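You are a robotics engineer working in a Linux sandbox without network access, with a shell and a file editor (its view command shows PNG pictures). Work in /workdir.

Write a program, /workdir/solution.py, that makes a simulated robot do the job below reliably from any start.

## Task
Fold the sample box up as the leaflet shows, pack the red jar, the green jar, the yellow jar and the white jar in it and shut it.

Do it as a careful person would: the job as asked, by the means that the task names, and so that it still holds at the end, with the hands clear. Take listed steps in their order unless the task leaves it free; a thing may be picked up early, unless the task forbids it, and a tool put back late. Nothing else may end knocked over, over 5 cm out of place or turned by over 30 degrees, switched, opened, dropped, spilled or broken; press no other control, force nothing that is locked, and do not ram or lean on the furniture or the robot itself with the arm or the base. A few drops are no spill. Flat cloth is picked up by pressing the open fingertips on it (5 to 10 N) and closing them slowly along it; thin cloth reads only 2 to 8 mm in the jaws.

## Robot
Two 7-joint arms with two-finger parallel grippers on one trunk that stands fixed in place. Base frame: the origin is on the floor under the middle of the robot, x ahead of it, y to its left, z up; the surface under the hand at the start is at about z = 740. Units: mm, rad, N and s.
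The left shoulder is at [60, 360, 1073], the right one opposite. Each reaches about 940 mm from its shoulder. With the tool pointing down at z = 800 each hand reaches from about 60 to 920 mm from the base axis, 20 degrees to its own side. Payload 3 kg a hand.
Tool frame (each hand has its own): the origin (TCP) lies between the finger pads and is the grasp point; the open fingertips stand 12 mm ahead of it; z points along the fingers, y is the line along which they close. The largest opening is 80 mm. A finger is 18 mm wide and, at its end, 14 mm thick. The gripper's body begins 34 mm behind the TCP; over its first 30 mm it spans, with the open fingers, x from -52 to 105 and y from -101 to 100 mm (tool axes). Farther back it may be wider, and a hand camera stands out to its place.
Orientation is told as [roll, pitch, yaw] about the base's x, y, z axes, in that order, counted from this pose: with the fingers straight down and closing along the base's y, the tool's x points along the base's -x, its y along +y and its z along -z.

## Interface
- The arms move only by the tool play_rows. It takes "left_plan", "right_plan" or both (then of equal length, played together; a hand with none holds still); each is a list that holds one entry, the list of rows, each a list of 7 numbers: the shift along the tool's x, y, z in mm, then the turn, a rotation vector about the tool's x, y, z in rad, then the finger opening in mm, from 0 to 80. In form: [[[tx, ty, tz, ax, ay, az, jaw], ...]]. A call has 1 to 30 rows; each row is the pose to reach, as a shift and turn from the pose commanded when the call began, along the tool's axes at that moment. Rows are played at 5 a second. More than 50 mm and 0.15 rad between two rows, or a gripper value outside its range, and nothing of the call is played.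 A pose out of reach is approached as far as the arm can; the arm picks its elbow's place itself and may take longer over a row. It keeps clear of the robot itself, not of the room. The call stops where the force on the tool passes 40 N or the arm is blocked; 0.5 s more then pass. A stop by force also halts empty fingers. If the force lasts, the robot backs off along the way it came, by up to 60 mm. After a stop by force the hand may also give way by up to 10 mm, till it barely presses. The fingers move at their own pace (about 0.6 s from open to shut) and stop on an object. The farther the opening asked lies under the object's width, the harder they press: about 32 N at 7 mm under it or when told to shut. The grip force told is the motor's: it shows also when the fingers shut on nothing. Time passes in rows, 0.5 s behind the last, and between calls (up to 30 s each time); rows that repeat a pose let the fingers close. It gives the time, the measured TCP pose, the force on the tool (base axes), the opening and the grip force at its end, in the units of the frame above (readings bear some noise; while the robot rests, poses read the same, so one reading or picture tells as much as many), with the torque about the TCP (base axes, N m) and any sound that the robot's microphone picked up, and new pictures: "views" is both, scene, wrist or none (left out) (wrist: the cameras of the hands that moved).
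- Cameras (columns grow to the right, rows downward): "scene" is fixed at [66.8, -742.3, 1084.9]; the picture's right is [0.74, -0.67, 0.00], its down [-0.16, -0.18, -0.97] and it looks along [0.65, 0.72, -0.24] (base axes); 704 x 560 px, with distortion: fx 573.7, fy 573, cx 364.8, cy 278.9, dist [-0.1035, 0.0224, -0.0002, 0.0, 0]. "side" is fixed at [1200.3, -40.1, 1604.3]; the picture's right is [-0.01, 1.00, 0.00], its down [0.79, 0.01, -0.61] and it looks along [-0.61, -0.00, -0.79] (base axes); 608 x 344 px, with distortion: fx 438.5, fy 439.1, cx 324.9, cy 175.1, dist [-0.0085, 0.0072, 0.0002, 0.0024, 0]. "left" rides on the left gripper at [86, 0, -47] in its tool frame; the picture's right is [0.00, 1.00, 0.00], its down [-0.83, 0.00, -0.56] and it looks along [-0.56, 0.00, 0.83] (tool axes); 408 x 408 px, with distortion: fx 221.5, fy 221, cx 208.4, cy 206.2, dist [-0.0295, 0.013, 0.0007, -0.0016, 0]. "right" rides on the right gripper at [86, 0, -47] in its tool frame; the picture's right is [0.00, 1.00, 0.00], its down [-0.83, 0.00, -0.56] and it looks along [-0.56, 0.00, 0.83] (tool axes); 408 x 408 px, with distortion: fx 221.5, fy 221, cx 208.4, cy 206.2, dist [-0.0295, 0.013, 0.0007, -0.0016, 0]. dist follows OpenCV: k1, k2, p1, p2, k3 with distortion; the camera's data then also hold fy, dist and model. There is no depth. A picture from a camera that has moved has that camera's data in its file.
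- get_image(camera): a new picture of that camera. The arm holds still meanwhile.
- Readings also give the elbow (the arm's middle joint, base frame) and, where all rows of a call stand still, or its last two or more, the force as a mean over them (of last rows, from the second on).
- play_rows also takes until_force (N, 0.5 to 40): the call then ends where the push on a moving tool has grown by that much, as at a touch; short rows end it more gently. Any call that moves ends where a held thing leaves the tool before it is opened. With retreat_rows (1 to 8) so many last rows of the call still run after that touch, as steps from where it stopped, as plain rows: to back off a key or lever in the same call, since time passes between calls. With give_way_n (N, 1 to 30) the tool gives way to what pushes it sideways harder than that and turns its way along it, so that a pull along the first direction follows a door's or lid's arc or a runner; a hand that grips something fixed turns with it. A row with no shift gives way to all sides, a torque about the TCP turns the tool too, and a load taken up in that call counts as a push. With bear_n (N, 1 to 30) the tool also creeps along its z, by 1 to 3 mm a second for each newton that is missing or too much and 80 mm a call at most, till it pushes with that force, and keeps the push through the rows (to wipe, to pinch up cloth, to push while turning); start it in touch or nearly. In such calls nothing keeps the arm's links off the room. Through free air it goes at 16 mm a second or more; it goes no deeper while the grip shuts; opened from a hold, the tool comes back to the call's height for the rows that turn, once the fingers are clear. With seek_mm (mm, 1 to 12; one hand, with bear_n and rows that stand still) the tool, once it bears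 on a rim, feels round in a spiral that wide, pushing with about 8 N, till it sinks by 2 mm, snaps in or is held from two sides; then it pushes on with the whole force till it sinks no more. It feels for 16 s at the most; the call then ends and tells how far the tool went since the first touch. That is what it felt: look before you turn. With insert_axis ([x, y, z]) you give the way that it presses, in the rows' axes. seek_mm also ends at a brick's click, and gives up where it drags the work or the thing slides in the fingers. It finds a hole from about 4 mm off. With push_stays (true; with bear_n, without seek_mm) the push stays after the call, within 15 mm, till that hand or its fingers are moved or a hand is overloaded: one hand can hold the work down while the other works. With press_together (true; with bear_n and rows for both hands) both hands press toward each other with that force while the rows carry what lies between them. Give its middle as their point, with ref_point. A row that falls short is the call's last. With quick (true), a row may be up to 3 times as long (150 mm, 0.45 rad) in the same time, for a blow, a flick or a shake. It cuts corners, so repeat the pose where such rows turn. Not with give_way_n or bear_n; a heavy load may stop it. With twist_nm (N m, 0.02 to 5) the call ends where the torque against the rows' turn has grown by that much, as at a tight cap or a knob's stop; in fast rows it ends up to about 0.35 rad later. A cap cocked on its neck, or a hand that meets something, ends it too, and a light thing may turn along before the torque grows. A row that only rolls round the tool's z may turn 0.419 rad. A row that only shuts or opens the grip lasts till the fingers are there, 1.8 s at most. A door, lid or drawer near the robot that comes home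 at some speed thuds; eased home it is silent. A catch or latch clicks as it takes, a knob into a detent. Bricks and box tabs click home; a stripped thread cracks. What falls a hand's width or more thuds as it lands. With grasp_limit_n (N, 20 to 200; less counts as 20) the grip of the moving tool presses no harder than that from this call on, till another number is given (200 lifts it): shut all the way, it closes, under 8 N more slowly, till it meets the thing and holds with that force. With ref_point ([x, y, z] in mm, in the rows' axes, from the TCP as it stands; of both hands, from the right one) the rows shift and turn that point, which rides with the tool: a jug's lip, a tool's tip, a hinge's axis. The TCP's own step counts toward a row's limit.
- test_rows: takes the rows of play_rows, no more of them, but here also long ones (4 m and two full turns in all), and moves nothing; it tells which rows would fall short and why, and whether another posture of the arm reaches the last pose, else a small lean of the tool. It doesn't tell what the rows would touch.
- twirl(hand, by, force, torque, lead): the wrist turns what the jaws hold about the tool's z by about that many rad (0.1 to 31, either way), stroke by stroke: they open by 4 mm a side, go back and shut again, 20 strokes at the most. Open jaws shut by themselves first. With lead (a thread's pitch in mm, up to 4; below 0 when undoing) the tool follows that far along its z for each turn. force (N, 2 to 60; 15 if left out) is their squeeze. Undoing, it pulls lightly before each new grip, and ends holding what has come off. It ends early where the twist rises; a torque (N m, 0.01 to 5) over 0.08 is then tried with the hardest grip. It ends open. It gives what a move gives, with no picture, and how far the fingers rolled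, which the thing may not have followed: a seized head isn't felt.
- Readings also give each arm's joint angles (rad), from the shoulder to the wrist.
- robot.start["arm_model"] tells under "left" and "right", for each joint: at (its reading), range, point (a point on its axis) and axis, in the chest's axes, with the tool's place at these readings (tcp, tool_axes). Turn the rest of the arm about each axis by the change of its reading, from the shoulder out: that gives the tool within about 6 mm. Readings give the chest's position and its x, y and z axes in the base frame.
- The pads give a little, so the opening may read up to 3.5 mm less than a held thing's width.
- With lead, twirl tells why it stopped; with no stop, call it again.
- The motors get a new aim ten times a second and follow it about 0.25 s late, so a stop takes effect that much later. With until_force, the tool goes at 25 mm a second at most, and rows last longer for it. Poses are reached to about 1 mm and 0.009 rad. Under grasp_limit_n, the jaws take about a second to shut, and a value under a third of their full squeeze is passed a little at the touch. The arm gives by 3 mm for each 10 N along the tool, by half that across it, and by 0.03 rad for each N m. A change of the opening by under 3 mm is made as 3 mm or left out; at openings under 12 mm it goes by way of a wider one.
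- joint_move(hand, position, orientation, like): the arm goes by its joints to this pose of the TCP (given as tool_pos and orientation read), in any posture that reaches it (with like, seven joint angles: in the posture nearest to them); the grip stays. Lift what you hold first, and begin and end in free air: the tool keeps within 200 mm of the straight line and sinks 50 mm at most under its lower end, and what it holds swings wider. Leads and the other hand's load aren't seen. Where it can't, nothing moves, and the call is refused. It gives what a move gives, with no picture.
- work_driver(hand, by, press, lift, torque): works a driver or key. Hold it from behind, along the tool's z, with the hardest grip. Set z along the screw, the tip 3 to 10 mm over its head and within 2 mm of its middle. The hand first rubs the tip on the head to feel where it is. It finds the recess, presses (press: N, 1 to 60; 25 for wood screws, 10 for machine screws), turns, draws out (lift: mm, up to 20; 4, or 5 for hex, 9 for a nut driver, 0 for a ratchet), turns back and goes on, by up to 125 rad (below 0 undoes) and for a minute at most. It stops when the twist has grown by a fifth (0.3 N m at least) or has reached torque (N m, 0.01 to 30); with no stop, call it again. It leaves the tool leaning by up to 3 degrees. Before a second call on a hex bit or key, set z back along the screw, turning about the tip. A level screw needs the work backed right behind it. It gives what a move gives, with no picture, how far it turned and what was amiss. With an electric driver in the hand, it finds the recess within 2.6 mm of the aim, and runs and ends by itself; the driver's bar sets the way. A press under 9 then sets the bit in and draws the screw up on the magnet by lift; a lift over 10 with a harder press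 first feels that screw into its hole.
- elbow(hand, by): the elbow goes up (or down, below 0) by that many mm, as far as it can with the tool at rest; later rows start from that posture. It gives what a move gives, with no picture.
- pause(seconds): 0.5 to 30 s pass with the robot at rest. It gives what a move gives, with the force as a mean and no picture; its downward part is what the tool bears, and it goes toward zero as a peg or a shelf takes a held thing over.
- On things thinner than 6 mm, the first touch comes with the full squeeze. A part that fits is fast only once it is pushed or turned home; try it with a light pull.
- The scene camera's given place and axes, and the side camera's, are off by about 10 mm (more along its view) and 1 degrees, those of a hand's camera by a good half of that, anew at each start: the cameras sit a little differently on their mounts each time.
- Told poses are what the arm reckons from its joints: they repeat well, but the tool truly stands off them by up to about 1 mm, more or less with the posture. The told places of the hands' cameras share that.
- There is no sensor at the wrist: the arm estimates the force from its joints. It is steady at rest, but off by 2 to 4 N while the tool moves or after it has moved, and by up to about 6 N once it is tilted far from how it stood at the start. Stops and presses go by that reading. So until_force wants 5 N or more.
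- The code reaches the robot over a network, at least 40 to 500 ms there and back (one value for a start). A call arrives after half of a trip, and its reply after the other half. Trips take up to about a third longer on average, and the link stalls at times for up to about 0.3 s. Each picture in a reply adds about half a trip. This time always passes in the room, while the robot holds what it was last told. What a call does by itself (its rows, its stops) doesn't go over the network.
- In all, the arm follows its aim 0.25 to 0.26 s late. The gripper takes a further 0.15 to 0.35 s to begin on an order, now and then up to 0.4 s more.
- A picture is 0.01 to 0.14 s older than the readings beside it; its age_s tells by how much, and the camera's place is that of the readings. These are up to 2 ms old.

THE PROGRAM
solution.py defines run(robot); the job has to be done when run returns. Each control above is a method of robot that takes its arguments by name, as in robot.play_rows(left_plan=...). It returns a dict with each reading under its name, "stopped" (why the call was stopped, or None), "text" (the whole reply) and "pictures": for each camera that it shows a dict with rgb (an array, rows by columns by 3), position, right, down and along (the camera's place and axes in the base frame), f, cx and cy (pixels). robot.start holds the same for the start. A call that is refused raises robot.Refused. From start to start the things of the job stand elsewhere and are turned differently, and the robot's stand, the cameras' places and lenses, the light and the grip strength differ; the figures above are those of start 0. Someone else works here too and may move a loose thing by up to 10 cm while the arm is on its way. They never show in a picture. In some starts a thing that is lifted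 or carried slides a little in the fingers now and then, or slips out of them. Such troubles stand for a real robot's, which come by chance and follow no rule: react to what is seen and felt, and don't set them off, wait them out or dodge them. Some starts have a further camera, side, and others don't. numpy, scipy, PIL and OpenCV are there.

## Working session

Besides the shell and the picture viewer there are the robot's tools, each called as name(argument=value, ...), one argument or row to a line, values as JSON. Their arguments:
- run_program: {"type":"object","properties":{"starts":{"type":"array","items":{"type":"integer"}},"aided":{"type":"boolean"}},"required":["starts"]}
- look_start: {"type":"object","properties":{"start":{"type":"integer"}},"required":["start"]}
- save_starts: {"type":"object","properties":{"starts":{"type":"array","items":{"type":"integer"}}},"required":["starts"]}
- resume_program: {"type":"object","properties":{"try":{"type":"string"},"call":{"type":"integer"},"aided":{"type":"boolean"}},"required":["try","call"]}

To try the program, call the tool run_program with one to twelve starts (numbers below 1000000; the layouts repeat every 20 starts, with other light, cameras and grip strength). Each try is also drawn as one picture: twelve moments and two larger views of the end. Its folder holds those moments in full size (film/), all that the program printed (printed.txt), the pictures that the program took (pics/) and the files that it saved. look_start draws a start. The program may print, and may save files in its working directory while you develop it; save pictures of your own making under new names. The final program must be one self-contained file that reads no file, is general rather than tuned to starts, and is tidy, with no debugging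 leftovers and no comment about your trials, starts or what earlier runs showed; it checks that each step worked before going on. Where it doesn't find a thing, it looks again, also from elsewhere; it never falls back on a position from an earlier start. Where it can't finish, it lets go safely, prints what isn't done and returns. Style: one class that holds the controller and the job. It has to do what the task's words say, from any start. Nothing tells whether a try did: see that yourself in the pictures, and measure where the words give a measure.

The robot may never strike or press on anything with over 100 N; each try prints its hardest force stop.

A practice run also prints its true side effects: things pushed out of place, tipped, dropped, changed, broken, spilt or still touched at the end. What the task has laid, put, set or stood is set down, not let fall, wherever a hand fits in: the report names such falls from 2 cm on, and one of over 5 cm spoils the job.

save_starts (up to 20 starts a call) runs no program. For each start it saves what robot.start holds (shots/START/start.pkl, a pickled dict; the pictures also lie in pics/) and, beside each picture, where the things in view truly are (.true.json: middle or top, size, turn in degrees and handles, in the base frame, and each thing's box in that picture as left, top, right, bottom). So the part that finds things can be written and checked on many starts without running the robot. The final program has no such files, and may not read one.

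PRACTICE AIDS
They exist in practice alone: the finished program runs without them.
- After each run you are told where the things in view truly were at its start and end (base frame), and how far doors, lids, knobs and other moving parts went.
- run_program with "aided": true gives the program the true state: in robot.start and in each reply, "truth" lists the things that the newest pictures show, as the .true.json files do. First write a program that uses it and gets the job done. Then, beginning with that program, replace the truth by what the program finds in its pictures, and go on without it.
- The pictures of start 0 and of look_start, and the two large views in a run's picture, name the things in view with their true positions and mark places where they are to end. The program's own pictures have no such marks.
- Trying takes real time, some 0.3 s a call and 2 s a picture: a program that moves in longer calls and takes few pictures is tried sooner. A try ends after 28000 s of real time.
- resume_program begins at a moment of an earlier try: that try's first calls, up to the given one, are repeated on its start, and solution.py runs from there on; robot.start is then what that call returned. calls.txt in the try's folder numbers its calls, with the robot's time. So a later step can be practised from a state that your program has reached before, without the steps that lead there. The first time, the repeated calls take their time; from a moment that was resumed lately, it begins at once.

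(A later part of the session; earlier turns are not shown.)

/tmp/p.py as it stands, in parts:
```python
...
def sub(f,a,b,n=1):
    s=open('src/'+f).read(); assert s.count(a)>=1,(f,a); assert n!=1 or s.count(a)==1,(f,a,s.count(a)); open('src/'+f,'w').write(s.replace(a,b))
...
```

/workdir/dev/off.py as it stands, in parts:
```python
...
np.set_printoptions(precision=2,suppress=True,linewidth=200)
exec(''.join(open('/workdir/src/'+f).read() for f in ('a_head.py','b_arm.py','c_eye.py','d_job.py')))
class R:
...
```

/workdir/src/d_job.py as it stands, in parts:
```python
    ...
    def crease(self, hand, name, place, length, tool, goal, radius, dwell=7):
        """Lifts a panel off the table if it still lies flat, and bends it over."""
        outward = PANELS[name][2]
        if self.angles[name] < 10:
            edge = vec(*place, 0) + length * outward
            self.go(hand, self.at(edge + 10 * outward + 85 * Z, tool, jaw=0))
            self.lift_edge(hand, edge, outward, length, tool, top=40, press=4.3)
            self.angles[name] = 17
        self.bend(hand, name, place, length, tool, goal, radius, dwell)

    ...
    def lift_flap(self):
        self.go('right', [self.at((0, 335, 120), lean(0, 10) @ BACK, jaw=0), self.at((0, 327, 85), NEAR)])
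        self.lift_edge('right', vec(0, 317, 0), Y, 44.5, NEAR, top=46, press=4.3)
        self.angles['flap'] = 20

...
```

resume_program(
  try="087_start46",
  call=276,
  aided=true,
)

```text
start 46: the program ran to its end; ended at 578 s after 20 calls; force stops 0; side effects: none; picture: runs/093_start46/film.png
truly, at the start (base frame, mm): sample box middle [577.0, -138.0, 741.0], turned -151.0 degrees; red jar middle [685.0, 312.0, 755.0], turned 26.0 degrees; sample box inside top [577.0, -140.0, 743.0], turned -151.0 degrees; green jar middle [659.0, 214.0, 755.0], turned -39.0 degrees; yellow jar middle [526.0, 193.0, 755.0], turned -99.0 degrees; white jar middle [666.0, 142.0, 755.0], turned 10.0 degrees; sample box right side middle [478.0, -194.0, 741.0], turned to -0.0 degrees (shut 90.0, open 0.0); sample box right back ear middle [528.0, -283.0, 741.0], turned to 0.0 degrees (shut 90.0, open 0.0); sample box right front ear middle [428.0, -105.0, 741.0], turned to -0.0 degrees (shut 90.0, open 0.0); sample box back wall middle [627.0, -228.0, 741.0], turned to -0.0 degrees (shut 90.0, open 0.0); sample box front wall middle [526.0, -48.0, 741.0], turned to -0.0 degrees (shut 90.0, open 0.0); sample box wall top middle [511.0, -22.0, 741.0], turned to -0.0 degrees (shut 90.0, open 0.0); sample box right lid wing middle [588.0, -367.0, 741.0], turned to 0.0 degrees (shut 90.0, open 0.0); sample box inner wall middle [497.0, 3.0, 741.0], turned to -0.0 degrees (shut 90.0, open 0.0); sample box left side middle [675.0, -83.0, 741.0], turned to -0.0 degrees (shut 90.0, open 0.0); sample box lid middle [675.0, -314.0, 741.0], turned to 0.0 degrees (shut 90.0, open 0.0)
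truly, at the end (base frame, mm): sample box middle [523.0, -121.0, 741.0], turned -180.0 degrees; red jar middle [685.0, 312.0, 755.0], turned 26.0 degrees; sample box inside top [523.0, -122.0, 743.0], turned -180.0 degrees; green jar middle [659.0, 214.0, 755.0], turned -39.0 degrees; yellow jar middle [526.0, 193.0, 755.0], turned -99.0 degrees; white jar middle [666.0, 142.0, 755.0], turned 10.0 degrees; sample box lid flap middle [523.0, -374.0, 868.0], turned to 13.3 degrees (shut 90.0, open 0.0); sample box lid middle [523.0, -300.0, 811.0], turned to 1.3 degrees (shut 90.0, open 0.0); sample box right lid wing middle [421.0, -303.0, 813.0], turned to 0.2 degrees (shut 90.0, open 0.0); sample box left lid wing middle [625.0, -303.0, 813.0], turned to 0.3 degrees (shut 90.0, open 0.0); sample box wall top middle [522.0, -47.0, 795.0], turned to 86.7 degrees (shut 90.0, open 0.0); sample box front wall middle [522.0, -44.0, 768.0], turned to 89.5 degrees (shut 90.0, open 0.0); sample box inner wall middle [522.0, -51.0, 769.0], turned to 92.5 degrees (shut 90.0, open 0.0); sample box right front ear middle [465.0, -47.0, 768.0], turned to 89.6 degrees (shut 90.0, open 0.0); sample box left front ear middle [580.0, -47.0, 768.0], turned to 89.6 degrees (shut 90.0, open 0.0); sample box back wall middle [523.0, -219.0, 756.0], turned to 33.3 degrees (shut 90.0, open 0.0)
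truly, parts that move: sample box right side turns from 90 (shut) to 0 (open) degrees: -0 at the start, -0 to 89.1 on the way, 89.1 at the end; sample box right back ear turns from 90 (shut) to 0 (open) degrees: 0 at the start, 0 to 87.3 on the way, 87.3 at the end; sample box right front ear turns from 90 (shut) to 0 (open) degrees: -0 at the start, -0 to 90.4 on the way, 89.6 at the end; sample box back wall turns from 90 (shut) to 0 (open) degrees: -0 at the start, -0 to 33.3 on the way, 33.3 at the end; sample box front wall turns from 90 (shut) to 0 (open) degrees: -0 at the start, -0 to 90.5 on the way, 89.5 at the end; sample box wall top turns from 90 (shut) to 0 (open) degrees: -0 at the start, -0 to 86.7 on the way, 86.7 at the end; sample box right lid wing turns from 90 (shut) to 0 (open) degrees: 0 at the start, 0 to 0.2 on the way, 0.2 at the end; sample box inner wall turns from 90 (shut) to 0 (open) degrees: -0 at the start, -0 to 92.6 on the way, 92.5 at the end
```

```bash
cd /workdir && cat runs/093_start46/log.txt | cut -c1-200; cut -c1-190 runs/093_start46/trace.txt | sed -n 5,16p; dev/mk 0 99
```

```text
[10 554s] scooped bw=None lid=9.3 lf=30.4 L(-2.2,-74.2,68.6)F(4,-6,24)w69.9 R(-34.7,260.7,113.2)F(-3,-1,-1)w2.7
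[20 577s] look q0.96 (523,-121,180) err(0.3,-0.5)y0.4 bac=35/33 lid=-0/1 fla=13/13
[20 577s] end
5 540.7 play_rows play<hold<raise_back_wall L(-0.3,-72.9,69.2)F(1,-3,2)w70q0.7 R(-0.1,247.8,151.8)F(-1,0,0)w80q-0.0  
6 542.4 play_rows play<press<hold L(-0.3,-72.2,69.1)F(6,-5,26)w70q0.7 R(0.3,247.8,152.2)F(-1,0,0)w80q-0.0  
7 545.8 play_rows play<scoop_flap<f L(-0.5,-72.2,69.2)F(6,-4,26)w70q0.7 R(-34.4,288.6,52.1)F(-3,0,-1)w80q-0.1  
8 551.1 play_rows play<scoop_flap<f L(-1.0,-73.4,69.0)F(5,-5,25)w70q0.7 R(-34.2,247.1,97.1)F(-3,2,-1)w80q0.0  
9 554.4 play_rows play<scoop_flap<f L(-2.2,-74.2,68.6)F(4,-6,24)w70q0.7 R(-34.7,260.7,113.2)F(-3,-1,-1)w3q-0.0  
10 None get_image tr<f<raise_back_wall<experiment   
11 561.3 play_rows play<raise_back_wall<experiment L(-2.5,-75.0,68.5)F(2,-6,24)w70q0.7 R(-35.2,32.1,220.5)F(-2,2,-0)w3q0.2  
12 562.4 play_rows play<raise_back_wall<experiment L(-2.5,-75.2,68.4)F(2,-8,25)w70q0.7 R(-35.5,14.6,215.6)F(-3,1,-0)w3q0.2  
13 567.2 play_rows play<raise_back_wall<experiment L(-2.5,-71.1,68.8)F(-0,2,24)w70q0.7 R(-34.7,222.0,155.6)F(-1,1,1)w3q-0.0  
14 569.5 play_rows play<grip<raise_back_wall L(-2.3,-72.8,68.5)F(1,-3,26)w70q0.7 R(-34.3,221.8,155.4)F(-0,0,-1)w50q-0.0  
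15 570.6 play_rows play<raise_back_wall<experiment L(-2.4,-72.7,68.4)F(1,-4,25)w70q0.7 R(-33.8,221.6,205.6)F(-0,0,-2)w50q-0.0  
16 572.6 play_rows play<rise<perch<look L(0.2,-73.6,247.2)F(-0,-4,0)w70q0.9 R(-35.1,221.2,262.3)F(-1,-0,-2)w50q-0.0  
```

```bash
cd /workdir && python3 - <<'E'
import sys; sys.path.insert(0,'/tmp')
from p import *
sub('d_job.py',"""            if self.angles[name] < 10:
                self.lift_flap()""","""            if self.angles[name] < 15:
                self.lift_flap()""")
E
dev/mk 0 99
```

```text
(no output)
```

run_program(
  starts=[42,45,46,47,48,49],
  aided=true,
)

```text
start 42: the program ran to its end; ended at 1441 s after 813 calls; force stops 0; side effects: none; picture: runs/094_start42/film.png
truly, at the start (base frame, mm): sample box middle [470.0, -57.0, 741.0], turned 180.0 degrees; red jar middle [502.0, 349.0, 755.0], turned -162.0 degrees; sample box inside top [470.0, -58.0, 743.0], turned 180.0 degrees; green jar middle [417.0, 248.0, 755.0], turned 177.0 degrees; yellow jar middle [497.0, 210.0, 755.0], turned -104.0 degrees; white jar middle [342.0, 332.0, 755.0], turned 156.0 degrees; sample box left side middle [583.0, -58.0, 741.0], turned to -0.0 degrees (shut 90.0, open 0.0); sample box back wall middle [469.0, -160.0, 741.0], turned to -0.0 degrees (shut 90.0, open 0.0); sample box front wall middle [471.0, 47.0, 741.0], turned to -0.0 degrees (shut 90.0, open 0.0); sample box left back ear middle [582.0, -160.0, 741.0], turned to 0.0 degrees (shut 90.0, open 0.0); sample box left front ear middle [584.0, 45.0, 741.0], turned to -0.0 degrees (shut 90.0, open 0.0); sample box wall top middle [471.0, 76.0, 741.0], turned to -0.0 degrees (shut 90.0, open 0.0); sample box right side middle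 [357.0, -56.0, 741.0], turned to -0.0 degrees (shut 90.0, open 0.0); sample box inner wall middle [471.0, 106.0, 741.0], turned to -0.0 degrees (shut 90.0, open 0.0); sample box right back ear middle [356.0, -159.0, 741.0], turned to 0.0 degrees (shut 90.0, open 0.0); sample box right front ear middle [358.0, 47.0, 741.0], turned to -0.0 degrees (shut 90.0, open 0.0)
truly, at the end (base frame, mm): sample box middle [499.0, -62.0, 741.0], turned -180.0 degrees; red jar middle [531.0, -89.0, 758.0], turned -172.0 degrees; sample box inside top [499.0, -64.0, 743.0], turned -180.0 degrees; green jar middle [466.0, -87.0, 758.0], turned 167.0 degrees; yellow jar middle [530.0, -41.0, 758.0], turned -114.0 degrees; white jar middle [342.0, 332.0, 755.0], turned 156.0 degrees; sample box lid flap middle [499.0, -294.0, 874.0], turned to 71.3 degrees (shut 90.0, open 0.0); sample box wall top middle [499.0, 11.0, 795.0], turned to 86.0 degrees (shut 90.0, open 0.0); sample box inner wall middle [499.0, 7.0, 769.0], turned to 93.2 degrees (shut 90.0, open 0.0); sample box lid middle [499.0, -242.0, 812.0], turned to 1.9 degrees (shut 90.0, open 0.0); sample box right lid wing middle [418.0, -233.0, 830.0], turned to 92.3 degrees (shut 90.0, open 0.0); sample box left lid wing middle [580.0, -233.0, 830.0], turned to 92.8 degrees (shut 90.0, open 0.0); sample box right back ear middle [441.0, -138.0, 768.0], turned to 85.3 degrees (shut 90.0, open 0.0); sample box front wall middle [499.0, 14.0, 768.0], turned to 89.5 degrees (shut 90.0, open 0.0); sample box right side middle [412.0, -63.0, 768.0], turned to 89.0 degrees (shut 90.0, open 0.0); sample box left back ear middle [557.0, -138.0, 768.0], turned to 84.9 degrees (shut 90.0, open 0.0)
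truly, parts that move: sample box left side turns from 90 (shut) to 0 (open) degrees: -0 at the start, -0 to 131.6 on the way, 89 at the end; sample box back wall turns from 90 (shut) to 0 (open) degrees: -0 at the start, -0.3 to 33.8 on the way, 33.2 at the end; sample box front wall turns from 90 (shut) to 0 (open) degrees: -0 at the start, -0 to 91.2 on the way, 89.5 at the end; sample box left back ear turns from 90 (shut) to 0 (open) degrees: 0 at the start, 0 to 146.7 on the way, 84.9 at the end; sample box left front ear turns from 90 (shut) to 0 (open) degrees: -0 at the start, -0.1 to 146.5 on the way, 89.6 at the end; sample box wall top turns from 90 (shut) to 0 (open) degrees: -0 at the start, -0.4 to 95.8 on the way, 86 at the end; sample box right side turns from 90 (shut) to 0 (open) degrees: -0 at the start, -0 to 130.7 on the way, 89 at the end; sample box inner wall turns from 90 (shut) to 0 (open) degrees: -0 at the start, -1.2 to 108.2 on the way, 93.2 at the end
pack the white jar: the white jar is not between the fingers
pack the white jar: the white jar is not between the fingers
pack the white jar: the white jar is not between the fingers
pack the white jar: row 1 steps farther than a row can; nothing moved
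pack the white jar: the white jar is not between the fingers
Not done: pack the white jar; shut the lid

start 45: the program ran to its end; ended at 1261 s after 569 calls; force stops 0; side effects: none; picture: runs/094_start45/film.png
truly, at the start (base frame, mm): sample box middle [590.0, -44.0, 741.0], turned 177.0 degrees; red jar middle [525.0, 190.0, 755.0], turned 154.0 degrees; sample box inside top [590.0, -45.0, 743.0], turned 177.0 degrees; green jar middle [535.0, 294.0, 755.0], turned 66.0 degrees; yellow jar middle [401.0, 87.0, 755.0], turned 113.0 degrees; white jar middle [439.0, 187.0, 755.0], turned 74.0 degrees; sample box back wall middle [585.0, -147.0, 741.0], turned to -0.0 degrees (shut 90.0, open 0.0); sample box right back ear middle [472.0, -140.0, 741.0], turned to 0.0 degrees (shut 90.0, open 0.0); sample box lid middle [580.0, -245.0, 741.0], turned to 0.0 degrees (shut 90.0, open 0.0); sample box inner wall middle [598.0, 119.0, 741.0], turned to -0.0 degrees (shut 90.0, open 0.0); sample box right lid wing middle [478.0, -243.0, 741.0], turned to 0.0 degrees (shut 90.0, open 0.0); sample box right side middle [477.0, -38.0, 741.0], turned to -0.0 degrees (shut 90.0, open 0.0); sample box left back ear middle [698.0, -152.0, 741.0], turned to 0.0 degrees (shut 90.0, open 0.0); sample box wall top middle [597.0, 89.0, 741.0], turned to -0.0 degrees (shut 90.0, open 0.0); sample box left lid wing middle [682.0, -253.0, 741.0], turned to 0.0 degrees (shut 90.0, open 0.0); box leaflet middle [825.0, -220.0, 873.0], turned -97.0 degrees
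truly, at the end (base frame, mm): sample box middle [520.0, -112.0, 741.0], turned -179.0 degrees; red jar middle [553.0, -138.0, 758.0], turned 145.0 degrees; sample box inside top [520.0, -114.0, 743.0], turned -179.0 degrees; green jar middle [489.0, -140.0, 758.0], turned 57.0 degrees; yellow jar middle [552.0, -91.0, 758.0], turned 104.0 degrees; white jar middle [489.0, -93.0, 758.0], turned 61.0 degrees; sample box wall top middle [519.0, -39.0, 795.0], turned to 86.6 degrees (shut 90.0, open 0.0); sample box lid flap middle [519.0, -47.0, 775.0], turned to 88.1 degrees (shut 90.0, open 0.0); sample box front wall middle [519.0, -36.0, 768.0], turned to 89.5 degrees (shut 90.0, open 0.0); sample box inner wall middle [519.0, -43.0, 769.0], turned to 92.6 degrees (shut 90.0, open 0.0); sample box lid middle [520.0, -120.0, 796.0], turned to 91.5 degrees (shut 90.0, open 0.0); sample box left front ear middle [576.0, -38.0, 768.0], turned to 89.6 degrees (shut 90.0, open 0.0); sample box right front ear middle [461.0, -40.0, 768.0], turned to 89.6 degrees (shut 90.0, open 0.0); sample box back wall middle [521.0, -190.0, 768.0], turned to 87.6 degrees (shut 90.0, open 0.0); sample box right back ear middle [463.0, -187.0, 768.0], turned to 89.5 degrees (shut 90.0, open 0.0); sample box left back ear middle [578.0, -185.0, 768.0], turned to 89.5 degrees (shut 90.0, open 0.0)
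truly, parts that move: sample box back wall turns from 90 (shut) to 0 (open) degrees: -0 at the start, -0.5 to 90.5 on the way, 87.6 at the end; sample box right back ear turns from 90 (shut) to 0 (open) degrees: 0 at the start, -0.6 to 148.3 on the way, 89.5 at the end; sample box lid turns from 90 (shut) to 0 (open) degrees: 0 at the start, -0.2 to 91.5 on the way, 91.5 at the end; sample box inner wall turns from 90 (shut) to 0 (open) degrees: -0 at the start, -1 to 107.6 on the way, 92.6 at the end; sample box right lid wing turns from 90 (shut) to 0 (open) degrees: 0 at the start, 0 to 156.7 on the way, 92.4 at the end; sample box right side turns from 90 (shut) to 0 (open) degrees: -0 at the start, -0 to 131.9 on the way, 89 at the end; sample box left back ear turns from 90 (shut) to 0 (open) degrees: 0 at the start, 0 to 146 on the way, 89.5 at the end; sample box wall top turns from 90 (shut) to 0 (open) degrees: -0 at the start, -0.4 to 96.8 on the way, 86.6 at the end
raise the back wall: the flap has stayed on the table
The box is folded, packed and shut.

start 46: the program ran to its end; ended at 1063 s after 511 calls; force stops 0; side effects: none; picture: runs/094_start46/film.png
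truly, at the start (base frame, mm): sample box middle [577.0, -138.0, 741.0], turned -151.0 degrees; red jar middle [685.0, 312.0, 755.0], turned 26.0 degrees; sample box inside top [577.0, -140.0, 743.0], turned -151.0 degrees; green jar middle [659.0, 214.0, 755.0], turned -39.0 degrees; yellow jar middle [526.0, 193.0, 755.0], turned -99.0 degrees; white jar middle [666.0, 142.0, 755.0], turned 10.0 degrees; sample box right side middle [478.0, -194.0, 741.0], turned to -0.0 degrees (shut 90.0, open 0.0); sample box right back ear middle [528.0, -283.0, 741.0], turned to 0.0 degrees (shut 90.0, open 0.0); sample box right front ear middle [428.0, -105.0, 741.0], turned to -0.0 degrees (shut 90.0, open 0.0); sample box back wall middle [627.0, -228.0, 741.0], turned to -0.0 degrees (shut 90.0, open 0.0); sample box front wall middle [526.0, -48.0, 741.0], turned to -0.0 degrees (shut 90.0, open 0.0); sample box wall top middle [511.0, -22.0, 741.0], turned to -0.0 degrees (shut 90.0, open 0.0); sample box right lid wing middle [588.0, -367.0, 741.0], turned to 0.0 degrees (shut 90.0, open 0.0); sample box inner wall middle [497.0, 3.0, 741.0], turned to -0.0 degrees (shut 90.0, open 0.0); sample box left side middle [675.0, -83.0, 741.0], turned to -0.0 degrees (shut 90.0, open 0.0); sample box lid middle [675.0, -314.0, 741.0], turned to 0.0 degrees (shut 90.0, open 0.0)
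truly, at the end (base frame, mm): sample box middle [524.0, -98.0, 741.0], turned -179.0 degrees; red jar middle [557.0, -123.0, 758.0], turned 17.0 degrees; sample box inside top [524.0, -100.0, 743.0], turned -179.0 degrees; green jar middle [493.0, -124.0, 758.0], turned -48.0 degrees; yellow jar middle [556.0, -76.0, 758.0], turned -108.0 degrees; white jar middle [492.0, -75.0, 758.0], turned 1.0 degrees; sample box wall top middle [523.0, -24.0, 795.0], turned to 88.1 degrees (shut 90.0, open 0.0); sample box lid flap middle [523.0, -33.0, 774.0], turned to 87.8 degrees (shut 90.0, open 0.0); sample box front wall middle [523.0, -21.0, 768.0], turned to 89.5 degrees (shut 90.0, open 0.0); sample box inner wall middle [523.0, -28.0, 769.0], turned to 91.1 degrees (shut 90.0, open 0.0); sample box left front ear middle [580.0, -24.0, 768.0], turned to 89.6 degrees (shut 90.0, open 0.0); sample box right front ear middle [465.0, -25.0, 768.0], turned to 89.6 degrees (shut 90.0, open 0.0); sample box lid middle [524.0, -105.0, 795.0], turned to 91.9 degrees (shut 90.0, open 0.0); sample box back wall middle [524.0, -176.0, 768.0], turned to 87.6 degrees (shut 90.0, open 0.0); sample box left back ear middle [582.0, -171.0, 768.0], turned to 89.4 degrees (shut 90.0, open 0.0); sample box right back ear middle [467.0, -172.0, 768.0], turned to 89.4 degrees (shut 90.0, open 0.0)
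truly, parts that move: sample box right side turns from 90 (shut) to 0 (open) degrees: -0 at the start, -0 to 132.9 on the way, 89.1 at the end; sample box right back ear turns from 90 (shut) to 0 (open) degrees: 0 at the start, 0 to 150.1 on the way, 89.4 at the end; sample box right front ear turns from 90 (shut) to 0 (open) degrees: -0 at the start, -0 to 147.1 on the way, 89.6 at the end; sample box back wall turns from 90 (shut) to 0 (open) degrees: -0 at the start, -0.3 to 90.5 on the way, 87.6 at the end; sample box front wall turns from 90 (shut) to 0 (open) degrees: -0 at the start, -0.9 to 91 on the way, 89.5 at the end; sample box wall top turns from 90 (shut) to 0 (open) degrees: -0 at the start, -0.4 to 96.8 on the way, 88.1 at the end; sample box right lid wing turns from 90 (shut) to 0 (open) degrees: 0 at the start, 0 to 156.7 on the way, 92.6 at the end; sample box inner wall turns from 90 (shut) to 0 (open) degrees: -0 at the start, -1.2 to 107.8 on the way, 91.1 at the end
The box is folded, packed and shut.

start 47: the program ran to its end; ended at 1114 s after 571 calls; force stops 0; side effects: none; picture: runs/094_start47/film.png
truly, at the start (base frame, mm): sample box middle [680.0, -231.0, 741.0], turned 164.0 degrees; red jar middle [592.0, 46.0, 755.0], turned -9.0 degrees; sample box inside top [680.0, -232.0, 743.0], turned 164.0 degrees; green jar middle [515.0, -65.0, 755.0], turned -28.0 degrees; yellow jar middle [525.0, 123.0, 755.0], turned 122.0 degrees; white jar middle [697.0, 46.0, 755.0], turned 52.0 degrees; sample box right back ear middle [544.0, -299.0, 741.0], turned to 0.0 degrees (shut 90.0, open 0.0); sample box right lid wing middle [527.0, -400.0, 741.0], turned to 0.0 degrees (shut 90.0, open 0.0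); sample box right side middle [571.0, -200.0, 741.0], turned to -0.0 degrees (shut 90.0, open 0.0); sample box back wall middle [652.0, -330.0, 741.0], turned to -0.0 degrees (shut 90.0, open 0.0); sample box inner wall middle [724.0, -74.0, 741.0], turned to -0.0 degrees (shut 90.0, open 0.0); sample box lid middle [626.0, -425.0, 741.0], turned to 0.0 degrees (shut 90.0, open 0.0); sample box right front ear middle [599.0, -102.0, 741.0], turned to -0.0 degrees (shut 90.0, open 0.0); sample box wall top middle [716.0, -102.0, 741.0], turned to -0.0 degrees (shut 90.0, open 0.0); sample box lid flap middle [601.0, -515.0, 741.0], turned to 0.0 degrees (shut 90.0, open 0.0); sample box front wall middle [708.0, -131.0, 741.0], turned to -0.0 degrees (shut 90.0, open 0.0)
truly, at the end (base frame, mm): sample box middle [573.0, -76.0, 741.0], turned -180.0 degrees; red jar middle [606.0, -104.0, 758.0], turned -18.0 degrees; sample box inside top [573.0, -78.0, 743.0], turned -180.0 degrees; green jar middle [542.0, -102.0, 758.0], turned -37.0 degrees; yellow jar middle [606.0, -54.0, 758.0], turned 112.0 degrees; white jar middle [542.0, -55.0, 758.0], turned 42.0 degrees; sample box wall top middle [573.0, -2.0, 795.0], turned to 88.3 degrees (shut 90.0, open 0.0); sample box lid flap middle [573.0, -11.0, 777.0], turned to 88.7 degrees (shut 90.0, open 0.0); sample box front wall middle [573.0, 1.0, 768.0], turned to 89.5 degrees (shut 90.0, open 0.0); sample box inner wall middle [573.0, -6.0, 769.0], turned to 90.9 degrees (shut 90.0, open 0.0); sample box lid middle [573.0, -83.0, 797.0], turned to 90.8 degrees (shut 90.0, open 0.0); sample box left front ear middle [630.0, -2.0, 768.0], turned to 89.6 degrees (shut 90.0, open 0.0); sample box right front ear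 middle [515.0, -3.0, 768.0], turned to 89.6 degrees (shut 90.0, open 0.0); sample box back wall middle [573.0, -154.0, 768.0], turned to 87.5 degrees (shut 90.0, open 0.0); sample box left lid wing middle [654.0, -79.0, 776.0], turned to 91.3 degrees (shut 90.0, open 0.0); sample box right lid wing middle [492.0, -79.0, 776.0], turned to 92.5 degrees (shut 90.0, open 0.0)
truly, parts that move: sample box right back ear turns from 90 (shut) to 0 (open) degrees: 0 at the start, -0.6 to 148 on the way, 89.4 at the end; sample box right lid wing turns from 90 (shut) to 0 (open) degrees: 0 at the start, 0 to 157 on the way, 92.5 at the end; sample box right side turns from 90 (shut) to 0 (open) degrees: -0 at the start, -0 to 132.1 on the way, 89.1 at the end; sample box back wall turns from 90 (shut) to 0 (open) degrees: -0 at the start, -0.3 to 90.5 on the way, 87.5 at the end; sample box inner wall turns from 90 (shut) to 0 (open) degrees: -0 at the start, -0.9 to 110.9 on the way, 90.9 at the end; sample box lid turns from 90 (shut) to 0 (open) degrees: 0 at the start, -0.1 to 90.8 on the way, 90.8 at the end; sample box right front ear turns from 90 (shut) to 0 (open) degrees: -0 at the start, -0 to 148.9 on the way, 89.6 at the end; sample box wall top turns from 90 (shut) to 0 (open) degrees: -0 at the start, -0.4 to 96.2 on the way, 88.3 at the end
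The box is folded, packed and shut.

start 48: the program ran to its end; ended at 1248 s after 554 calls; force stops 0; side effects: none; picture: runs/094_start48/film.png
truly, at the start (base frame, mm): sample box middle [532.0, -40.0, 741.0], turned 149.0 degrees; red jar middle [452.0, 312.0, 755.0], turned -53.0 degrees; sample box inside top [532.0, -41.0, 743.0], turned 149.0 degrees; green jar middle [606.0, 278.0, 755.0], turned -173.0 degrees; yellow jar middle [457.0, 221.0, 755.0], turned -6.0 degrees; white jar middle [380.0, 245.0, 755.0], turned -45.0 degrees; sample box right side middle [436.0, 19.0, 741.0], turned to -0.0 degrees (shut 90.0, open 0.0); sample box back wall middle [479.0, -128.0, 741.0], turned to -0.0 degrees (shut 90.0, open 0.0); sample box right back ear middle [383.0, -69.0, 741.0], turned to 0.0 degrees (shut 90.0, open 0.0); sample box front wall middle [586.0, 49.0, 741.0], turned to -0.0 degrees (shut 90.0, open 0.0); sample box right front ear middle [489.0, 107.0, 741.0], turned to -0.0 degrees (shut 90.0, open 0.0); sample box left side middle [629.0, -98.0, 741.0], turned to -0.0 degrees (shut 90.0, open 0.0); sample box wall top middle [601.0, 74.0, 741.0], turned to -0.0 degrees (shut 90.0, open 0.0); sample box left back ear middle [576.0, -186.0, 741.0], turned to 0.0 degrees (shut 90.0, open 0.0); sample box lid middle [428.0, -212.0, 741.0], turned to -0.0 degrees (shut 90.0, open 0.0); sample box right lid wing middle [339.0, -161.0, 741.0], turned to 0.0 degrees (shut 90.0, open 0.0)
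truly, at the end (base frame, mm): sample box middle [521.0, -54.0, 741.0], turned 180.0 degrees; red jar middle [552.0, -80.0, 758.0], turned -63.0 degrees; sample box inside top [521.0, -56.0, 743.0], turned 180.0 degrees; green jar middle [488.0, -79.0, 758.0], turned 176.0 degrees; yellow jar middle [553.0, -33.0, 758.0], turned -15.0 degrees; white jar middle [489.0, -32.0, 758.0], turned -55.0 degrees; sample box wall top middle [521.0, 19.0, 795.0], turned to 86.7 degrees (shut 90.0, open 0.0); sample box lid flap middle [521.0, 11.0, 773.0], turned to 88.0 degrees (shut 90.0, open 0.0); sample box front wall middle [521.0, 23.0, 768.0], turned to 89.5 degrees (shut 90.0, open 0.0); sample box inner wall middle [521.0, 16.0, 769.0], turned to 92.5 degrees (shut 90.0, open 0.0); sample box left front ear middle [579.0, 19.0, 768.0], turned to 89.6 degrees (shut 90.0, open 0.0); sample box right front ear middle [464.0, 19.0, 768.0], turned to 89.6 degrees (shut 90.0, open 0.0); sample box lid middle [521.0, -61.0, 795.0], turned to 91.7 degrees (shut 90.0, open 0.0); sample box back wall middle [521.0, -132.0, 768.0], turned to 88.0 degrees (shut 90.0, open 0.0); sample box right back ear middle [464.0, -127.0, 768.0], turned to 89.5 degrees (shut 90.0, open 0.0); sample box left back ear middle [579.0, -128.0, 768.0], turned to 89.5 degrees (shut 90.0, open 0.0)
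truly, parts that move: sample box right side turns from 90 (shut) to 0 (open) degrees: -0 at the start, -0 to 133.4 on the way, 89 at the end; sample box back wall turns from 90 (shut) to 0 (open) degrees: -0 at the start, -0.5 to 90.5 on the way, 88 at the end; sample box right back ear turns from 90 (shut) to 0 (open) degrees: 0 at the start, -0.6 to 150.1 on the way, 89.5 at the end; sample box front wall turns from 90 (shut) to 0 (open) degrees: -0 at the start, -0.4 to 90.9 on the way, 89.5 at the end; sample box right front ear turns from 90 (shut) to 0 (open) degrees: -0 at the start, -0 to 145.9 on the way, 89.6 at the end; sample box left side turns from 90 (shut) to 0 (open) degrees: -0 at the start, -0 to 134.4 on the way, 89 at the end; sample box wall top turns from 90 (shut) to 0 (open) degrees: -0 at the start, -0.4 to 96.5 on the way, 86.7 at the end; sample box left back ear turns from 90 (shut) to 0 (open) degrees: 0 at the start, -0.2 to 146.9 on the way, 89.5 at the end
The box is folded, packed and shut.

start 49: the program ran to its end; ended at 1188 s after 548 calls; force stops 0; side effects: none; picture: runs/094_start49/film.png
truly, at the start (base frame, mm): sample box middle [494.0, -159.0, 741.0], turned 163.0 degrees; red jar middle [475.0, 135.0, 755.0], turned 86.0 degrees; sample box inside top [494.0, -161.0, 743.0], turned 163.0 degrees; green jar middle [584.0, 96.0, 755.0], turned -24.0 degrees; yellow jar middle [411.0, 55.0, 755.0], turned 104.0 degrees; white jar middle [690.0, 82.0, 755.0], turned -142.0 degrees; box leaflet middle [811.0, -271.0, 873.0], turned -95.0 degrees; sample box left back ear middle [572.0, -291.0, 741.0], turned to 0.0 degrees (shut 90.0, open 0.0); sample box left lid wing middle [531.0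, -385.0, 741.0], turned to 0.0 degrees (shut 90.0, open 0.0); sample box left side middle [602.0, -193.0, 741.0], turned to -0.0 degrees (shut 90.0, open 0.0); sample box back wall middle [463.0, -258.0, 741.0], turned to -0.0 degrees (shut 90.0, open 0.0); sample box lid middle [434.0, -351.0, 741.0], turned to -0.0 degrees (shut 90.0, open 0.0); sample box lid flap middle [407.0, -441.0, 741.0], turned to 0.0 degrees (shut 90.0, open 0.0); sample box left front ear middle [633.0, -95.0, 741.0], turned to -0.0 degrees (shut 90.0, open 0.0); sample box inner wall middle [542.0, -4.0, 741.0], turned to -0.0 degrees (shut 90.0, open 0.0); sample box right lid wing middle [336.0, -324.0, 741.0], turned to 0.0 degrees (shut 90.0, open 0.0)
truly, at the end (base frame, mm): sample box middle [520.0, -114.0, 741.0], turned 180.0 degrees; red jar middle [552.0, -141.0, 758.0], turned 76.0 degrees; sample box inside top [520.0, -115.0, 743.0], turned 180.0 degrees; green jar middle [488.0, -138.0, 758.0], turned -35.0 degrees; yellow jar middle [552.0, -92.0, 758.0], turned 94.0 degrees; white jar middle [488.0, -92.0, 758.0], turned -151.0 degrees; sample box wall top middle [520.0, -40.0, 795.0], turned to 85.8 degrees (shut 90.0, open 0.0); sample box lid flap middle [520.0, -48.0, 774.0], turned to 88.0 degrees (shut 90.0, open 0.0); sample box front wall middle [520.0, -37.0, 768.0], turned to 89.5 degrees (shut 90.0, open 0.0); sample box inner wall middle [520.0, -44.0, 769.0], turned to 93.4 degrees (shut 90.0, open 0.0); sample box left front ear middle [578.0, -40.0, 768.0], turned to 89.6 degrees (shut 90.0, open 0.0); sample box lid middle [520.0, -121.0, 795.0], turned to 91.7 degrees (shut 90.0, open 0.0); sample box right front ear middle [463.0, -40.0, 768.0],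 turned to 89.6 degrees (shut 90.0, open 0.0); sample box back wall middle [520.0, -191.0, 768.0], turned to 87.6 degrees (shut 90.0, open 0.0); sample box left back ear middle [577.0, -187.0, 768.0], turned to 89.5 degrees (shut 90.0, open 0.0); sample box right back ear middle [462.0, -187.0, 768.0], turned to 89.5 degrees (shut 90.0, open 0.0)
truly, parts that move: sample box left back ear turns from 90 (shut) to 0 (open) degrees: 0 at the start, -1.3 to 146.4 on the way, 89.5 at the end; sample box left lid wing turns from 90 (shut) to 0 (open) degrees: 0 at the start, 0 to 156.9 on the way, 92.7 at the end; sample box left side turns from 90 (shut) to 0 (open) degrees: -0 at the start, -0 to 135.3 on the way, 89 at the end; sample box back wall turns from 90 (shut) to 0 (open) degrees: -0 at the start, -0.3 to 90.5 on the way, 87.6 at the end; sample box lid turns from 90 (shut) to 0 (open) degrees: -0 at the start, -0.1 to 91.7 on the way, 91.7 at the end; sample box lid flap turns from 90 (shut) to 0 (open) degrees: 0 at the start, -11.2 to 123.2 on the way, 88 at the end; sample box left front ear turns from 90 (shut) to 0 (open) degrees: -0 at the start, -1.1 to 146.5 on the way, 89.6 at the end; sample box inner wall turns from 90 (shut) to 0 (open) degrees: -0 at the start, -0.1 to 107.5 on the way, 93.4 at the end
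The box is folded, packed and shut.
```

```bash
cd /workdir; dev/S 094 | grep -v '^ *$' | cut -c1-420 | head -70; dev/G 094 45
```

```text
## 094_start42 qmin 0.9 err [-0.6 -0.1 -0.4] max [ 1.2 13.6  1. ]
    q0.98 (470,-57,179) edge 300 jars r(2,-1) g(2,0) y(1,-4) w(4,-1) >(496,-58,180) >(425,-59,180) >(425,-59,180) >(441,-59,180) >(500,-60,180) nfe=80/86; >(482,-62,180) >(500,-62,180) E(-187,29) (11,2) q1.00 *click, click* bac=34/34 lid=2/3; 
  [342] drag (406,-63,180)
    bac=34/34 lid=3/3; tilt32 bac=32/32 lid=1/0; 
  [383] ROCKED 32
  [383] drag (500,-63,180)
    bac=33/33 lid=1/2; tilt32 bac=31/32 lid=1/0; 
  [426] ROCKED 32
    tilt32 bac=32/32 lid=1/0 fla=67/71; 
  [456] ROCKED 32
  [456] drag (499,-61,180)
    bac=35/33 lid=-0/2; red bac=34/33 lid=0/2; green bac=34/33 lid=0/2; yellow bac=34/33 lid=-0/2; 
  [533] TEXT play<hover<pick_up ["left hand : row 4 (row 4: the arm would meet the robot's body; short by 14.0 mm and 
  [534] TEXT play<hover<pick_up ["left hand : row 1 (row 1: the arm would meet the robot's body; short by 15.0 mm and 
  [536] TEXT play<grasp<pick_up ['left hand : row 2 (row 2: joint 4 at its end (1 is at the shoulder); short by 24.0 m
  [537] TEXT play<touch<grasp ["left hand : row 3 (row 3: the arm would meet the robot's body; short by 3.0 mm and 0.0
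  [538] TEXT play<touch<grasp ["left hand : row 1 (row 1: the arm would meet the robot's body; short by 5.0 mm and 0.0
  [539] TEXT play<touch<grasp ["left hand : row 1 (row 1: the arm would meet the robot's body; short by 6.0 mm and 0.0
  [540] TEXT play<touch<grasp ["left hand : row 1 (row 1: the arm would meet the robot's body; short by 7.0 mm and 0.0
  [541] TEXT play<touch<grasp ['left hand : row 1 (row 1: joint 4 at its end (1 is at the shoulder); short by 8.0 mm a
  [542] TEXT play<touch<grasp ['left hand : row 1 (row 1: joint 4 at its end (1 is at the shoulder); short by 9.0 mm a
  [543] TEXT play<touch<grasp ['left hand : row 1 (row 1: joint 4 at its end (1 is at the shoulder); short by 11.0 mm 
  [544] TEXT play<touch<grasp ['left hand : row 1 (row 1: joint 4 at its end (1 is at the shoulder); short by 12.0 mm 
  [545] TEXT play<touch<grasp ["left hand : row 1 (row 1: the arm would meet the robot's body; short by 13.0 mm and 0.
  [546] TEXT play<touch<grasp ["left hand : row 1 (row 1: the arm would meet the robot's body; short by 14.0 mm and 0.
  [547] TEXT play<touch<grasp ["left hand : row 1 (row 1: the arm would meet the robot's body; short by 15.0 mm and 0.
  [548] TEXT play<touch<grasp ['left hand : row 1 (row 1: joint 4 at its end (1 is at the shoulder); short by 16.0 mm 
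  [549] TEXT play<touch<grasp ['left hand : row 1 (row 1: joint 4 at its end (1 is at the shoulder); short by 18.0 mm 
  [550] TEXT play<touch<grasp ['left hand : row 1 (row 1: joint 4 at its end (1 is at the shoulder); short by 19.0 mm 
  [551] TEXT play<touch<grasp ['left hand : row 1 (row 1: joint 4 at its end (1 is at the shoulder); short by 20.0 mm 
  [552] TEXT play<touch<grasp ['left hand : row 1 (row 1: joint 4 at its end (1 is at the shoulder); short by 21.0 mm 
  [553] TEXT play<touch<grasp ['left hand : row 1 (row 1: joint 4 at its end (1 is at the shoulder); short by 22.0 mm 
  [554] TEXT play<touch<grasp ['left hand : row 1 (row 1: joint 4 at its end (1 is at the shoulder); short by 24.0 mm 
  [555] TEXT play<touch<grasp ['left hand : row 1 (row 1: joint 4 at its end (1 is at the shoulder); short by 25.0 mm 
  [556] TEXT play<touch<grasp ['left hand : row 1 (row 1: joint 4 at its end (1 is at the shoulder); short by 26.0 mm 
  [557] TEXT play<touch<grasp ['left hand : row 1 (row 1: joint 4 at its end (1 is at the shoulder); short by 27.0 mm 
  [558] TEXT play<touch<grasp ['left hand : row 1 (row 1: joint 4 at its end (1 is at the shoulder); short by 28.0 mm 
  [559] TEXT play<touch<grasp ['left hand : row 1 (row 1: joint 4 at its end (1 is at the shoulder); short by 29.0 mm 
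  [560] TEXT play<touch<grasp ['left hand : row 1 (row 1: joint 4 at its end (1 is at the shoulder); short by 31.0 mm 
  [561] TEXT play<touch<grasp ['left hand : row 1 (row 1: joint 4 at its end (1 is at the shoulder); short by 32.0 mm 
  [562] TEXT play<touch<grasp ['left hand : row 1 (row 1: joint 4 at its end (1 is at the shoulder); short by 33.0 mm 
  [563] TEXT play<touch<grasp ['left hand : row 1 (row 1: joint 4 at its end (1 is at the shoulder); short by 34.0 mm 
  [564] TEXT play<touch<grasp ['left hand : row 1 (row 1: joint 4 at its end (1 is at the shoulder); short by 35.0 mm 
  [565] TEXT play<touch<grasp ['left hand : row 1 (row 1: joint 4 at its end (1 is at the shoulder); short by 36.0 mm 
  [566] TEXT play<touch<grasp ['left hand : row 1 (row 1: joint 4 at its end (1 is at the shoulder); short by 38.0 mm 
  [567] TEXT play<touch<grasp ['left hand : row 1 (row 1: joint 4 at its end (1 is at the shoulder); short by 39.0 mm 
  [568] TEXT play<touch<grasp ['left hand : row 1 (row 1: joint 4 at its end (1 is at the shoulder); short by 40.0 mm 
  [569] TEXT play<touch<grasp ['left hand : row 1 (row 1: joint 4 at its end (1 is at the shoulder); short by 41.0 mm 
  [570] TEXT play<touch<grasp ['left hand : row 1 (row 1: joint 4 at its end (1 is at the shoulder); short by 42.0 mm 
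  [571] TEXT play<touch<grasp ['left hand : row 1 (row 1: joint 4 at its end (1 is at the shoulder); short by 43.0 mm 
  [572] TEXT play<touch<grasp ['left hand : row 1 (row 1: joint 4 at its end (1 is at the shoulder); short by 45.0 mm 
  [573] TEXT play<touch<grasp ['left hand : row 1 (row 1: joint 4 at its end (1 is at the shoulder); short by 46.0 mm 
  [574] TEXT play<touch<grasp ['left hand : row 1 (row 1: joint 4 at its end (1 is at the shoulder); short by 47.0 mm 
  [575] TEXT play<touch<grasp ['left hand : row 1 (row 1: joint 4 at its end (1 is at the shoulder); short by 48.0 mm 
  [576] TEXT play<touch<grasp ['left hand : row 1 (row 1: joint 4 at its end (1 is at the shoulder); short by 49.0 mm 
  [577] TROUBLE the white jar is not between the fingers
    bac=34/33 lid=-1/2; 
  [586] AGAIN pack the white jar 1: 
  [590] TEXT play<hover<pick_up ["left hand : row 4 (row 4: the arm would meet the robot's body; short by 16.0 mm and 
  [591] TEXT play<hover<pick_up ["left hand : row 1 (row 1: the arm would meet the robot's body; short by 16.0 mm and 
  [593] TEXT play<grasp<pick_up ['left hand : row 2 (row 2: joint 4 at its end (1 is at the shoulder); short by 24.0 m
  [594] TEXT play<touch<grasp ["left hand : row 3 (row 3: the arm would meet the robot's body; short by 4.0 mm and 0.0
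  [595] TEXT play<touch<grasp ["left hand : row 1 (row 1: the arm would meet the robot's body; short by 5.0 mm and 0.0
  [596] TEXT play<touch<grasp ["left hand : row 1 (row 1: the arm would meet the robot's body; short by 6.0 mm and 0.0
  [597] TEXT play<touch<grasp ["left hand : row 1 (row 1: the arm would meet the robot's body; short by 7.0 mm and 0.0
  [598] TEXT play<touch<grasp ['left hand : row 1 (row 1: joint 4 at its end (1 is at the shoulder); short by 8.0 mm a
  [599] TEXT play<touch<grasp ['left hand : row 1 (row 1: joint 4 at its end (1 is at the shoulder); short by 10.0 mm 
  [600] TEXT play<touch<grasp ['left hand : row 1 (row 1: joint 4 at its end (1 is at the shoulder); short by 11.0 mm 
  [601] TEXT play<touch<grasp ['left hand : row 1 (row 1: joint 4 at its end (1 is at the shoulder); short by 12.0 mm 
  [602] TEXT play<touch<grasp ["left hand : row 1 (row 1: the arm would meet the robot's body; short by 13.0 mm and 0.
094_start42 lift near side 39(7,5)@40 q0.4/0.1; fold near back ear in 38(5,5)@174 q0.4/-0.2; roll front wall over ears 8(8,8)@280 q0.3/0.1; raise back wall 25(8,8)@316 q0.5/-0.2; fold far wing in 32(8,8)@374 q0.1/-0.2; fold near wing in 16(5,5)@402 q0.2/-0.5; fold flap in 10(8,8)@440 q0.2/-0.4; pack white jar 23(5,5)@585 q-0.7/0.1; pack white jar 1 24(5,5)@642 q-0.7/0.1; pack white jar 2 24(5,5)@699 q-0.7/0.1; pack white jar 3 23(5,5)@756 q-0.7/0.1; pack white jar 4 21(5,5)@812 q-0.7/0.1
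094_start45 lift near side 35(6,5)@45 q0.4/0.4; roll front wall over ears 10(8,8)@230 q0.1/0.5; raise back wall 26(8,8)@278 q0.3/-0.0; raise back wall 1 18(8,8)@303 q0.4/-0.1; fold far wing in 29(6,5)@359 q0.4/0.0; fold near wing in 24(6,5)@403 q0.5/-0.2; fold flap in 21(6,8)@415 q0.5/-0.2
094_start46 lift near side 35(6,5)@57 q0.4/0.5; roll front wall over ears 6(8,8)@219 q0.0/0.3; raise back wall 27(8,8)@265 q0.3/-0.1; fold far wing in 23(6,5)@311 q0.4/0.1; fold near wing in 24(6,5)@344 q0.4/-0.2; fold flap in 8(8,8)@369 q0.4/-0.4; shut lid 43(5,5)@483 q0.4/0.2
094_start47 lift near side 41(6,5)@96 q0.4/0.4; roll front wall over ears 9(5,5)@268 q0.0/0.9; raise back wall 23(8,8)@316 q0.3/0.2; fold far wing in 29(6,5)@363 q0.4/0.4; fold near wing in 19(5,5)@389 q0.4/0.4; fold flap in 10(8,8)@423 q0.4/-0.1; shut lid 40(5,5)@543 q0.4/0.5
094_start48 roll front wall over ears 6(8,8)@246 q0.1/0.6; raise back wall 26(8,8)@283 q0.4/-0.0; fold far wing in 23(6,5)@341 q0.4/0.2; fold near wing in 24(6,5)@383 q0.5/-0.1; fold flap in 9(8,8)@408 q0.5/-0.2
094_start49 lift near side 37(7,5)@44 q0.3/0.4; roll front wall over ears 9(8,8)@233 q0.1/0.7; raise back wall 25(8,8)@280 q0.4/0.1; fold far wing in 25(6,5)@339 q0.4/0.3; fold near wing in 25(6,5)@383 q0.5/-0.0; fold flap in 28(6,8)@394 q0.5/0.0
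```

```bash
cd /workdir && ls -d runs/*_start{2,22,42,62} 2>/dev/null; for d in $(ls -d runs/*_start{22,42,62} | tail -6); do echo $d; grep -A8 '== pack the white jar' $d/log.txt 2>/dev/null | head -9 | cut -c1-170; done; sed -n 520,537p runs/094_start42/trace.txt | cut -c1-200
```

```text
runs/002_start2
runs/003_start2
runs/004_start2
runs/005_start2
runs/006_start2
runs/007_start2
runs/008_start2
runs/009_start2
runs/010_start2
runs/011_start2
runs/012_start2
runs/013_start2
runs/014_start2
runs/015_start2
runs/016_start2
runs/017_start2
runs/018_start2
runs/019_start2
runs/020_start2
runs/021_start2
runs/022_start2
runs/023_start2
runs/024_start2
runs/025_start2
runs/026_start2
runs/027_start2
runs/028_start2
runs/029_start2
runs/030_start2
runs/031_start2
runs/032_start2
runs/033_start2
runs/034_start2
runs/035_start2
runs/036_start2
runs/037_start2
runs/038_start2
runs/040_start2
runs/041_start2
runs/051_start22
runs/056_start42
runs/058_start2
runs/060_start42
runs/061_start42
runs/075_start62
runs/087_start42
runs/094_start42
runs/056_start42
[474 948s] == pack the white jar 
[476 954s]   there white 135 True 0.99  
[481 965s]   set white (450,-32)
[494 998s] look q0.90 (482,-54,180)
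[496 1001s]   there red 202 True 0.94  
[496 1001s]   there green 202 True 0.96  
[496 1001s]   there yellow 202 True 0.97  
[496 1001s]   there white 202 True 0.98  
[496 1001s] == shut the lid 
runs/060_start42
runs/061_start42
[504 986s] == pack the white jar 
[506 992s]   there white 135 True 0.99  
[511 1003s]   set white (467,-34)
[525 1037s] look q0.87 (499,-57,180)
[527 1040s]   there red 202 True 0.93  
[527 1040s]   there green 202 True 0.96  
[527 1040s]   there yellow 202 True 0.96  
[527 1040s]   there white 202 True 0.99  
[527 1040s] == shut the lid 
runs/075_start62
[506 974s] == pack the white jar 
[509 980s]   there white 128 True 0.97  
[514 986s]   there white 129 True 0.98  
[517 996s]   set white (468,-34)
[531 1029s] look q0.91 (500,-56,179)
[533 1032s]   there red 198 True 0.93  
[533 1032s]   there green 198 True 0.96  
[533 1032s]   there yellow 198 True 0.97  
[533 1032s]   there white 198 True 0.98  
runs/087_start42
runs/094_start42
[529 1109s] == pack the white jar 
[532 1116s]   there white 137 True 0.99 (2.0,1.0) 
[533 1116s]   TEXT play<hover<pick_up ["left hand : row 4 (row 4: the arm would meet the robot's body; short by 14.0 mm and 0.0 rad)"]
[534 1118s]   TEXT play<hover<pick_up ["left hand : row 1 (row 1: the arm would meet the robot's body; short by 15.0 mm and 0.0 rad)"]
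[536 1119s]   TEXT play<grasp<pick_up ['left hand : row 2 (row 2: joint 4 at its end (1 is at the shoulder); short by 24.0 mm and 0.0 rad)']
[537 1121s]   TEXT play<touch<grasp ["left hand : row 3 (row 3: the arm would meet the robot's body; short by 3.0 mm and 0.0 rad)"]
[538 1122s]   TEXT play<touch<grasp ["left hand : row 1 (row 1: the arm would meet the robot's body; short by 5.0 mm and 0.0 rad)"]
[539 1123s]   TEXT play<touch<grasp ["left hand : row 1 (row 1: the arm would meet the robot's body; short by 6.0 mm and 0.0 rad)"]
[540 1124s]   TEXT play<touch<grasp ["left hand : row 1 (row 1: the arm would meet the robot's body; short by 7.0 mm and 0.0 rad)"]
520 1096.8 play_rows play<touch<set_down L(-31.3,-22.3,29.0)F(-1,2,1)w38q0.0 R(0.6,324.9,181.1)F(-0,2,-0)w80q-0.1 stopped in row 5 (left hand): the force on the tool changed by as much as was asked; t
521 1097.8 play_rows play<set_down<set_down L(-31.6,-22.4,29.7)F(-0,2,-1)w38q0.0 R(0.6,325.0,181.1)F(-0,2,-0)w80q-0.1  
522 1099.6 play_rows play<grip<set_down L(-31.6,-22.4,29.6)F(-0,2,-0)w47q0.0 R(0.6,325.0,181.1)F(-0,2,-0)w80q-0.1  
523 1101.2 play_rows play<set_down<set_down L(-31.1,-22.6,119.5)F(-1,1,-0)w47q0.1 R(0.6,325.0,181.1)F(-1,2,-0)w80q-0.1  
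524 1103.2 play_rows play<rise<perch<look L(-31.2,-22.3,262.2)F(-1,1,-1)w47q0.1 R(0.4,325.0,261.1)F(1,1,-2)w80q-0.1  
525 1104.9 play_rows play<perch<look<look L(0.6,-130.5,262.9)F(-0,1,0)w80q0.0 R(1.3,199.6,261.3)F(-0,3,-0)w80q0.1  
526 None get_image photos<perch<look<look<check_packed   
527 None get_image photos<perch<look<look<check_packed   
528 1109.0 play_rows play<check_packed<succeeds L(1.0,10.3,202.6)F(1,0,-0)w80q0.1 R(1.3,200.2,261.1)F(-1,3,1)w80q0.1  
529 None get_image photos<check_packed<succeeds<achieve   
530 1111.4 play_rows play<pack<a L(1.0,9.9,202.7)F(-0,1,1)w80q0.1 R(0.8,325.7,180.4)F(-1,-0,0)w80q-0.1  
531 1116.0 play_rows play<hover<come_over L(156.2,-392.8,136.6)F(0,2,1)w60q-0.9 R(0.7,325.0,181.1)F(-0,1,0)w80q-0.1  
532 None get_image photos<hover<come_over<pick_up<pack   
533 1118.2 play_rows play<hover<pick_up L(158.3,-394.2,74.3)F(-1,1,0)w60q-1.3 R(0.9,325.2,181.1)F(-1,1,-0)w80q-0.1  
534 1119.2 play_rows play<hover<pick_up L(158.6,-394.3,73.5)F(-1,1,1)w60q-1.3 R(0.7,325.1,181.0)F(-0,2,-0)w80q-0.1  
535 None get_image photos<hover<pick_up<pack<a   
536 1120.8 play_rows play<grasp<pick_up L(157.8,-393.6,73.3)F(-1,1,0)w60q-1.3 R(0.7,325.1,181.0)F(-0,2,-0)w80q-0.1  
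537 1122.2 play_rows play<touch<grasp L(157.9,-393.6,73.3)F(-1,1,0)w60q-1.3 R(0.7,325.0,181.0)F(-1,2,0)w80q-0.1  
```

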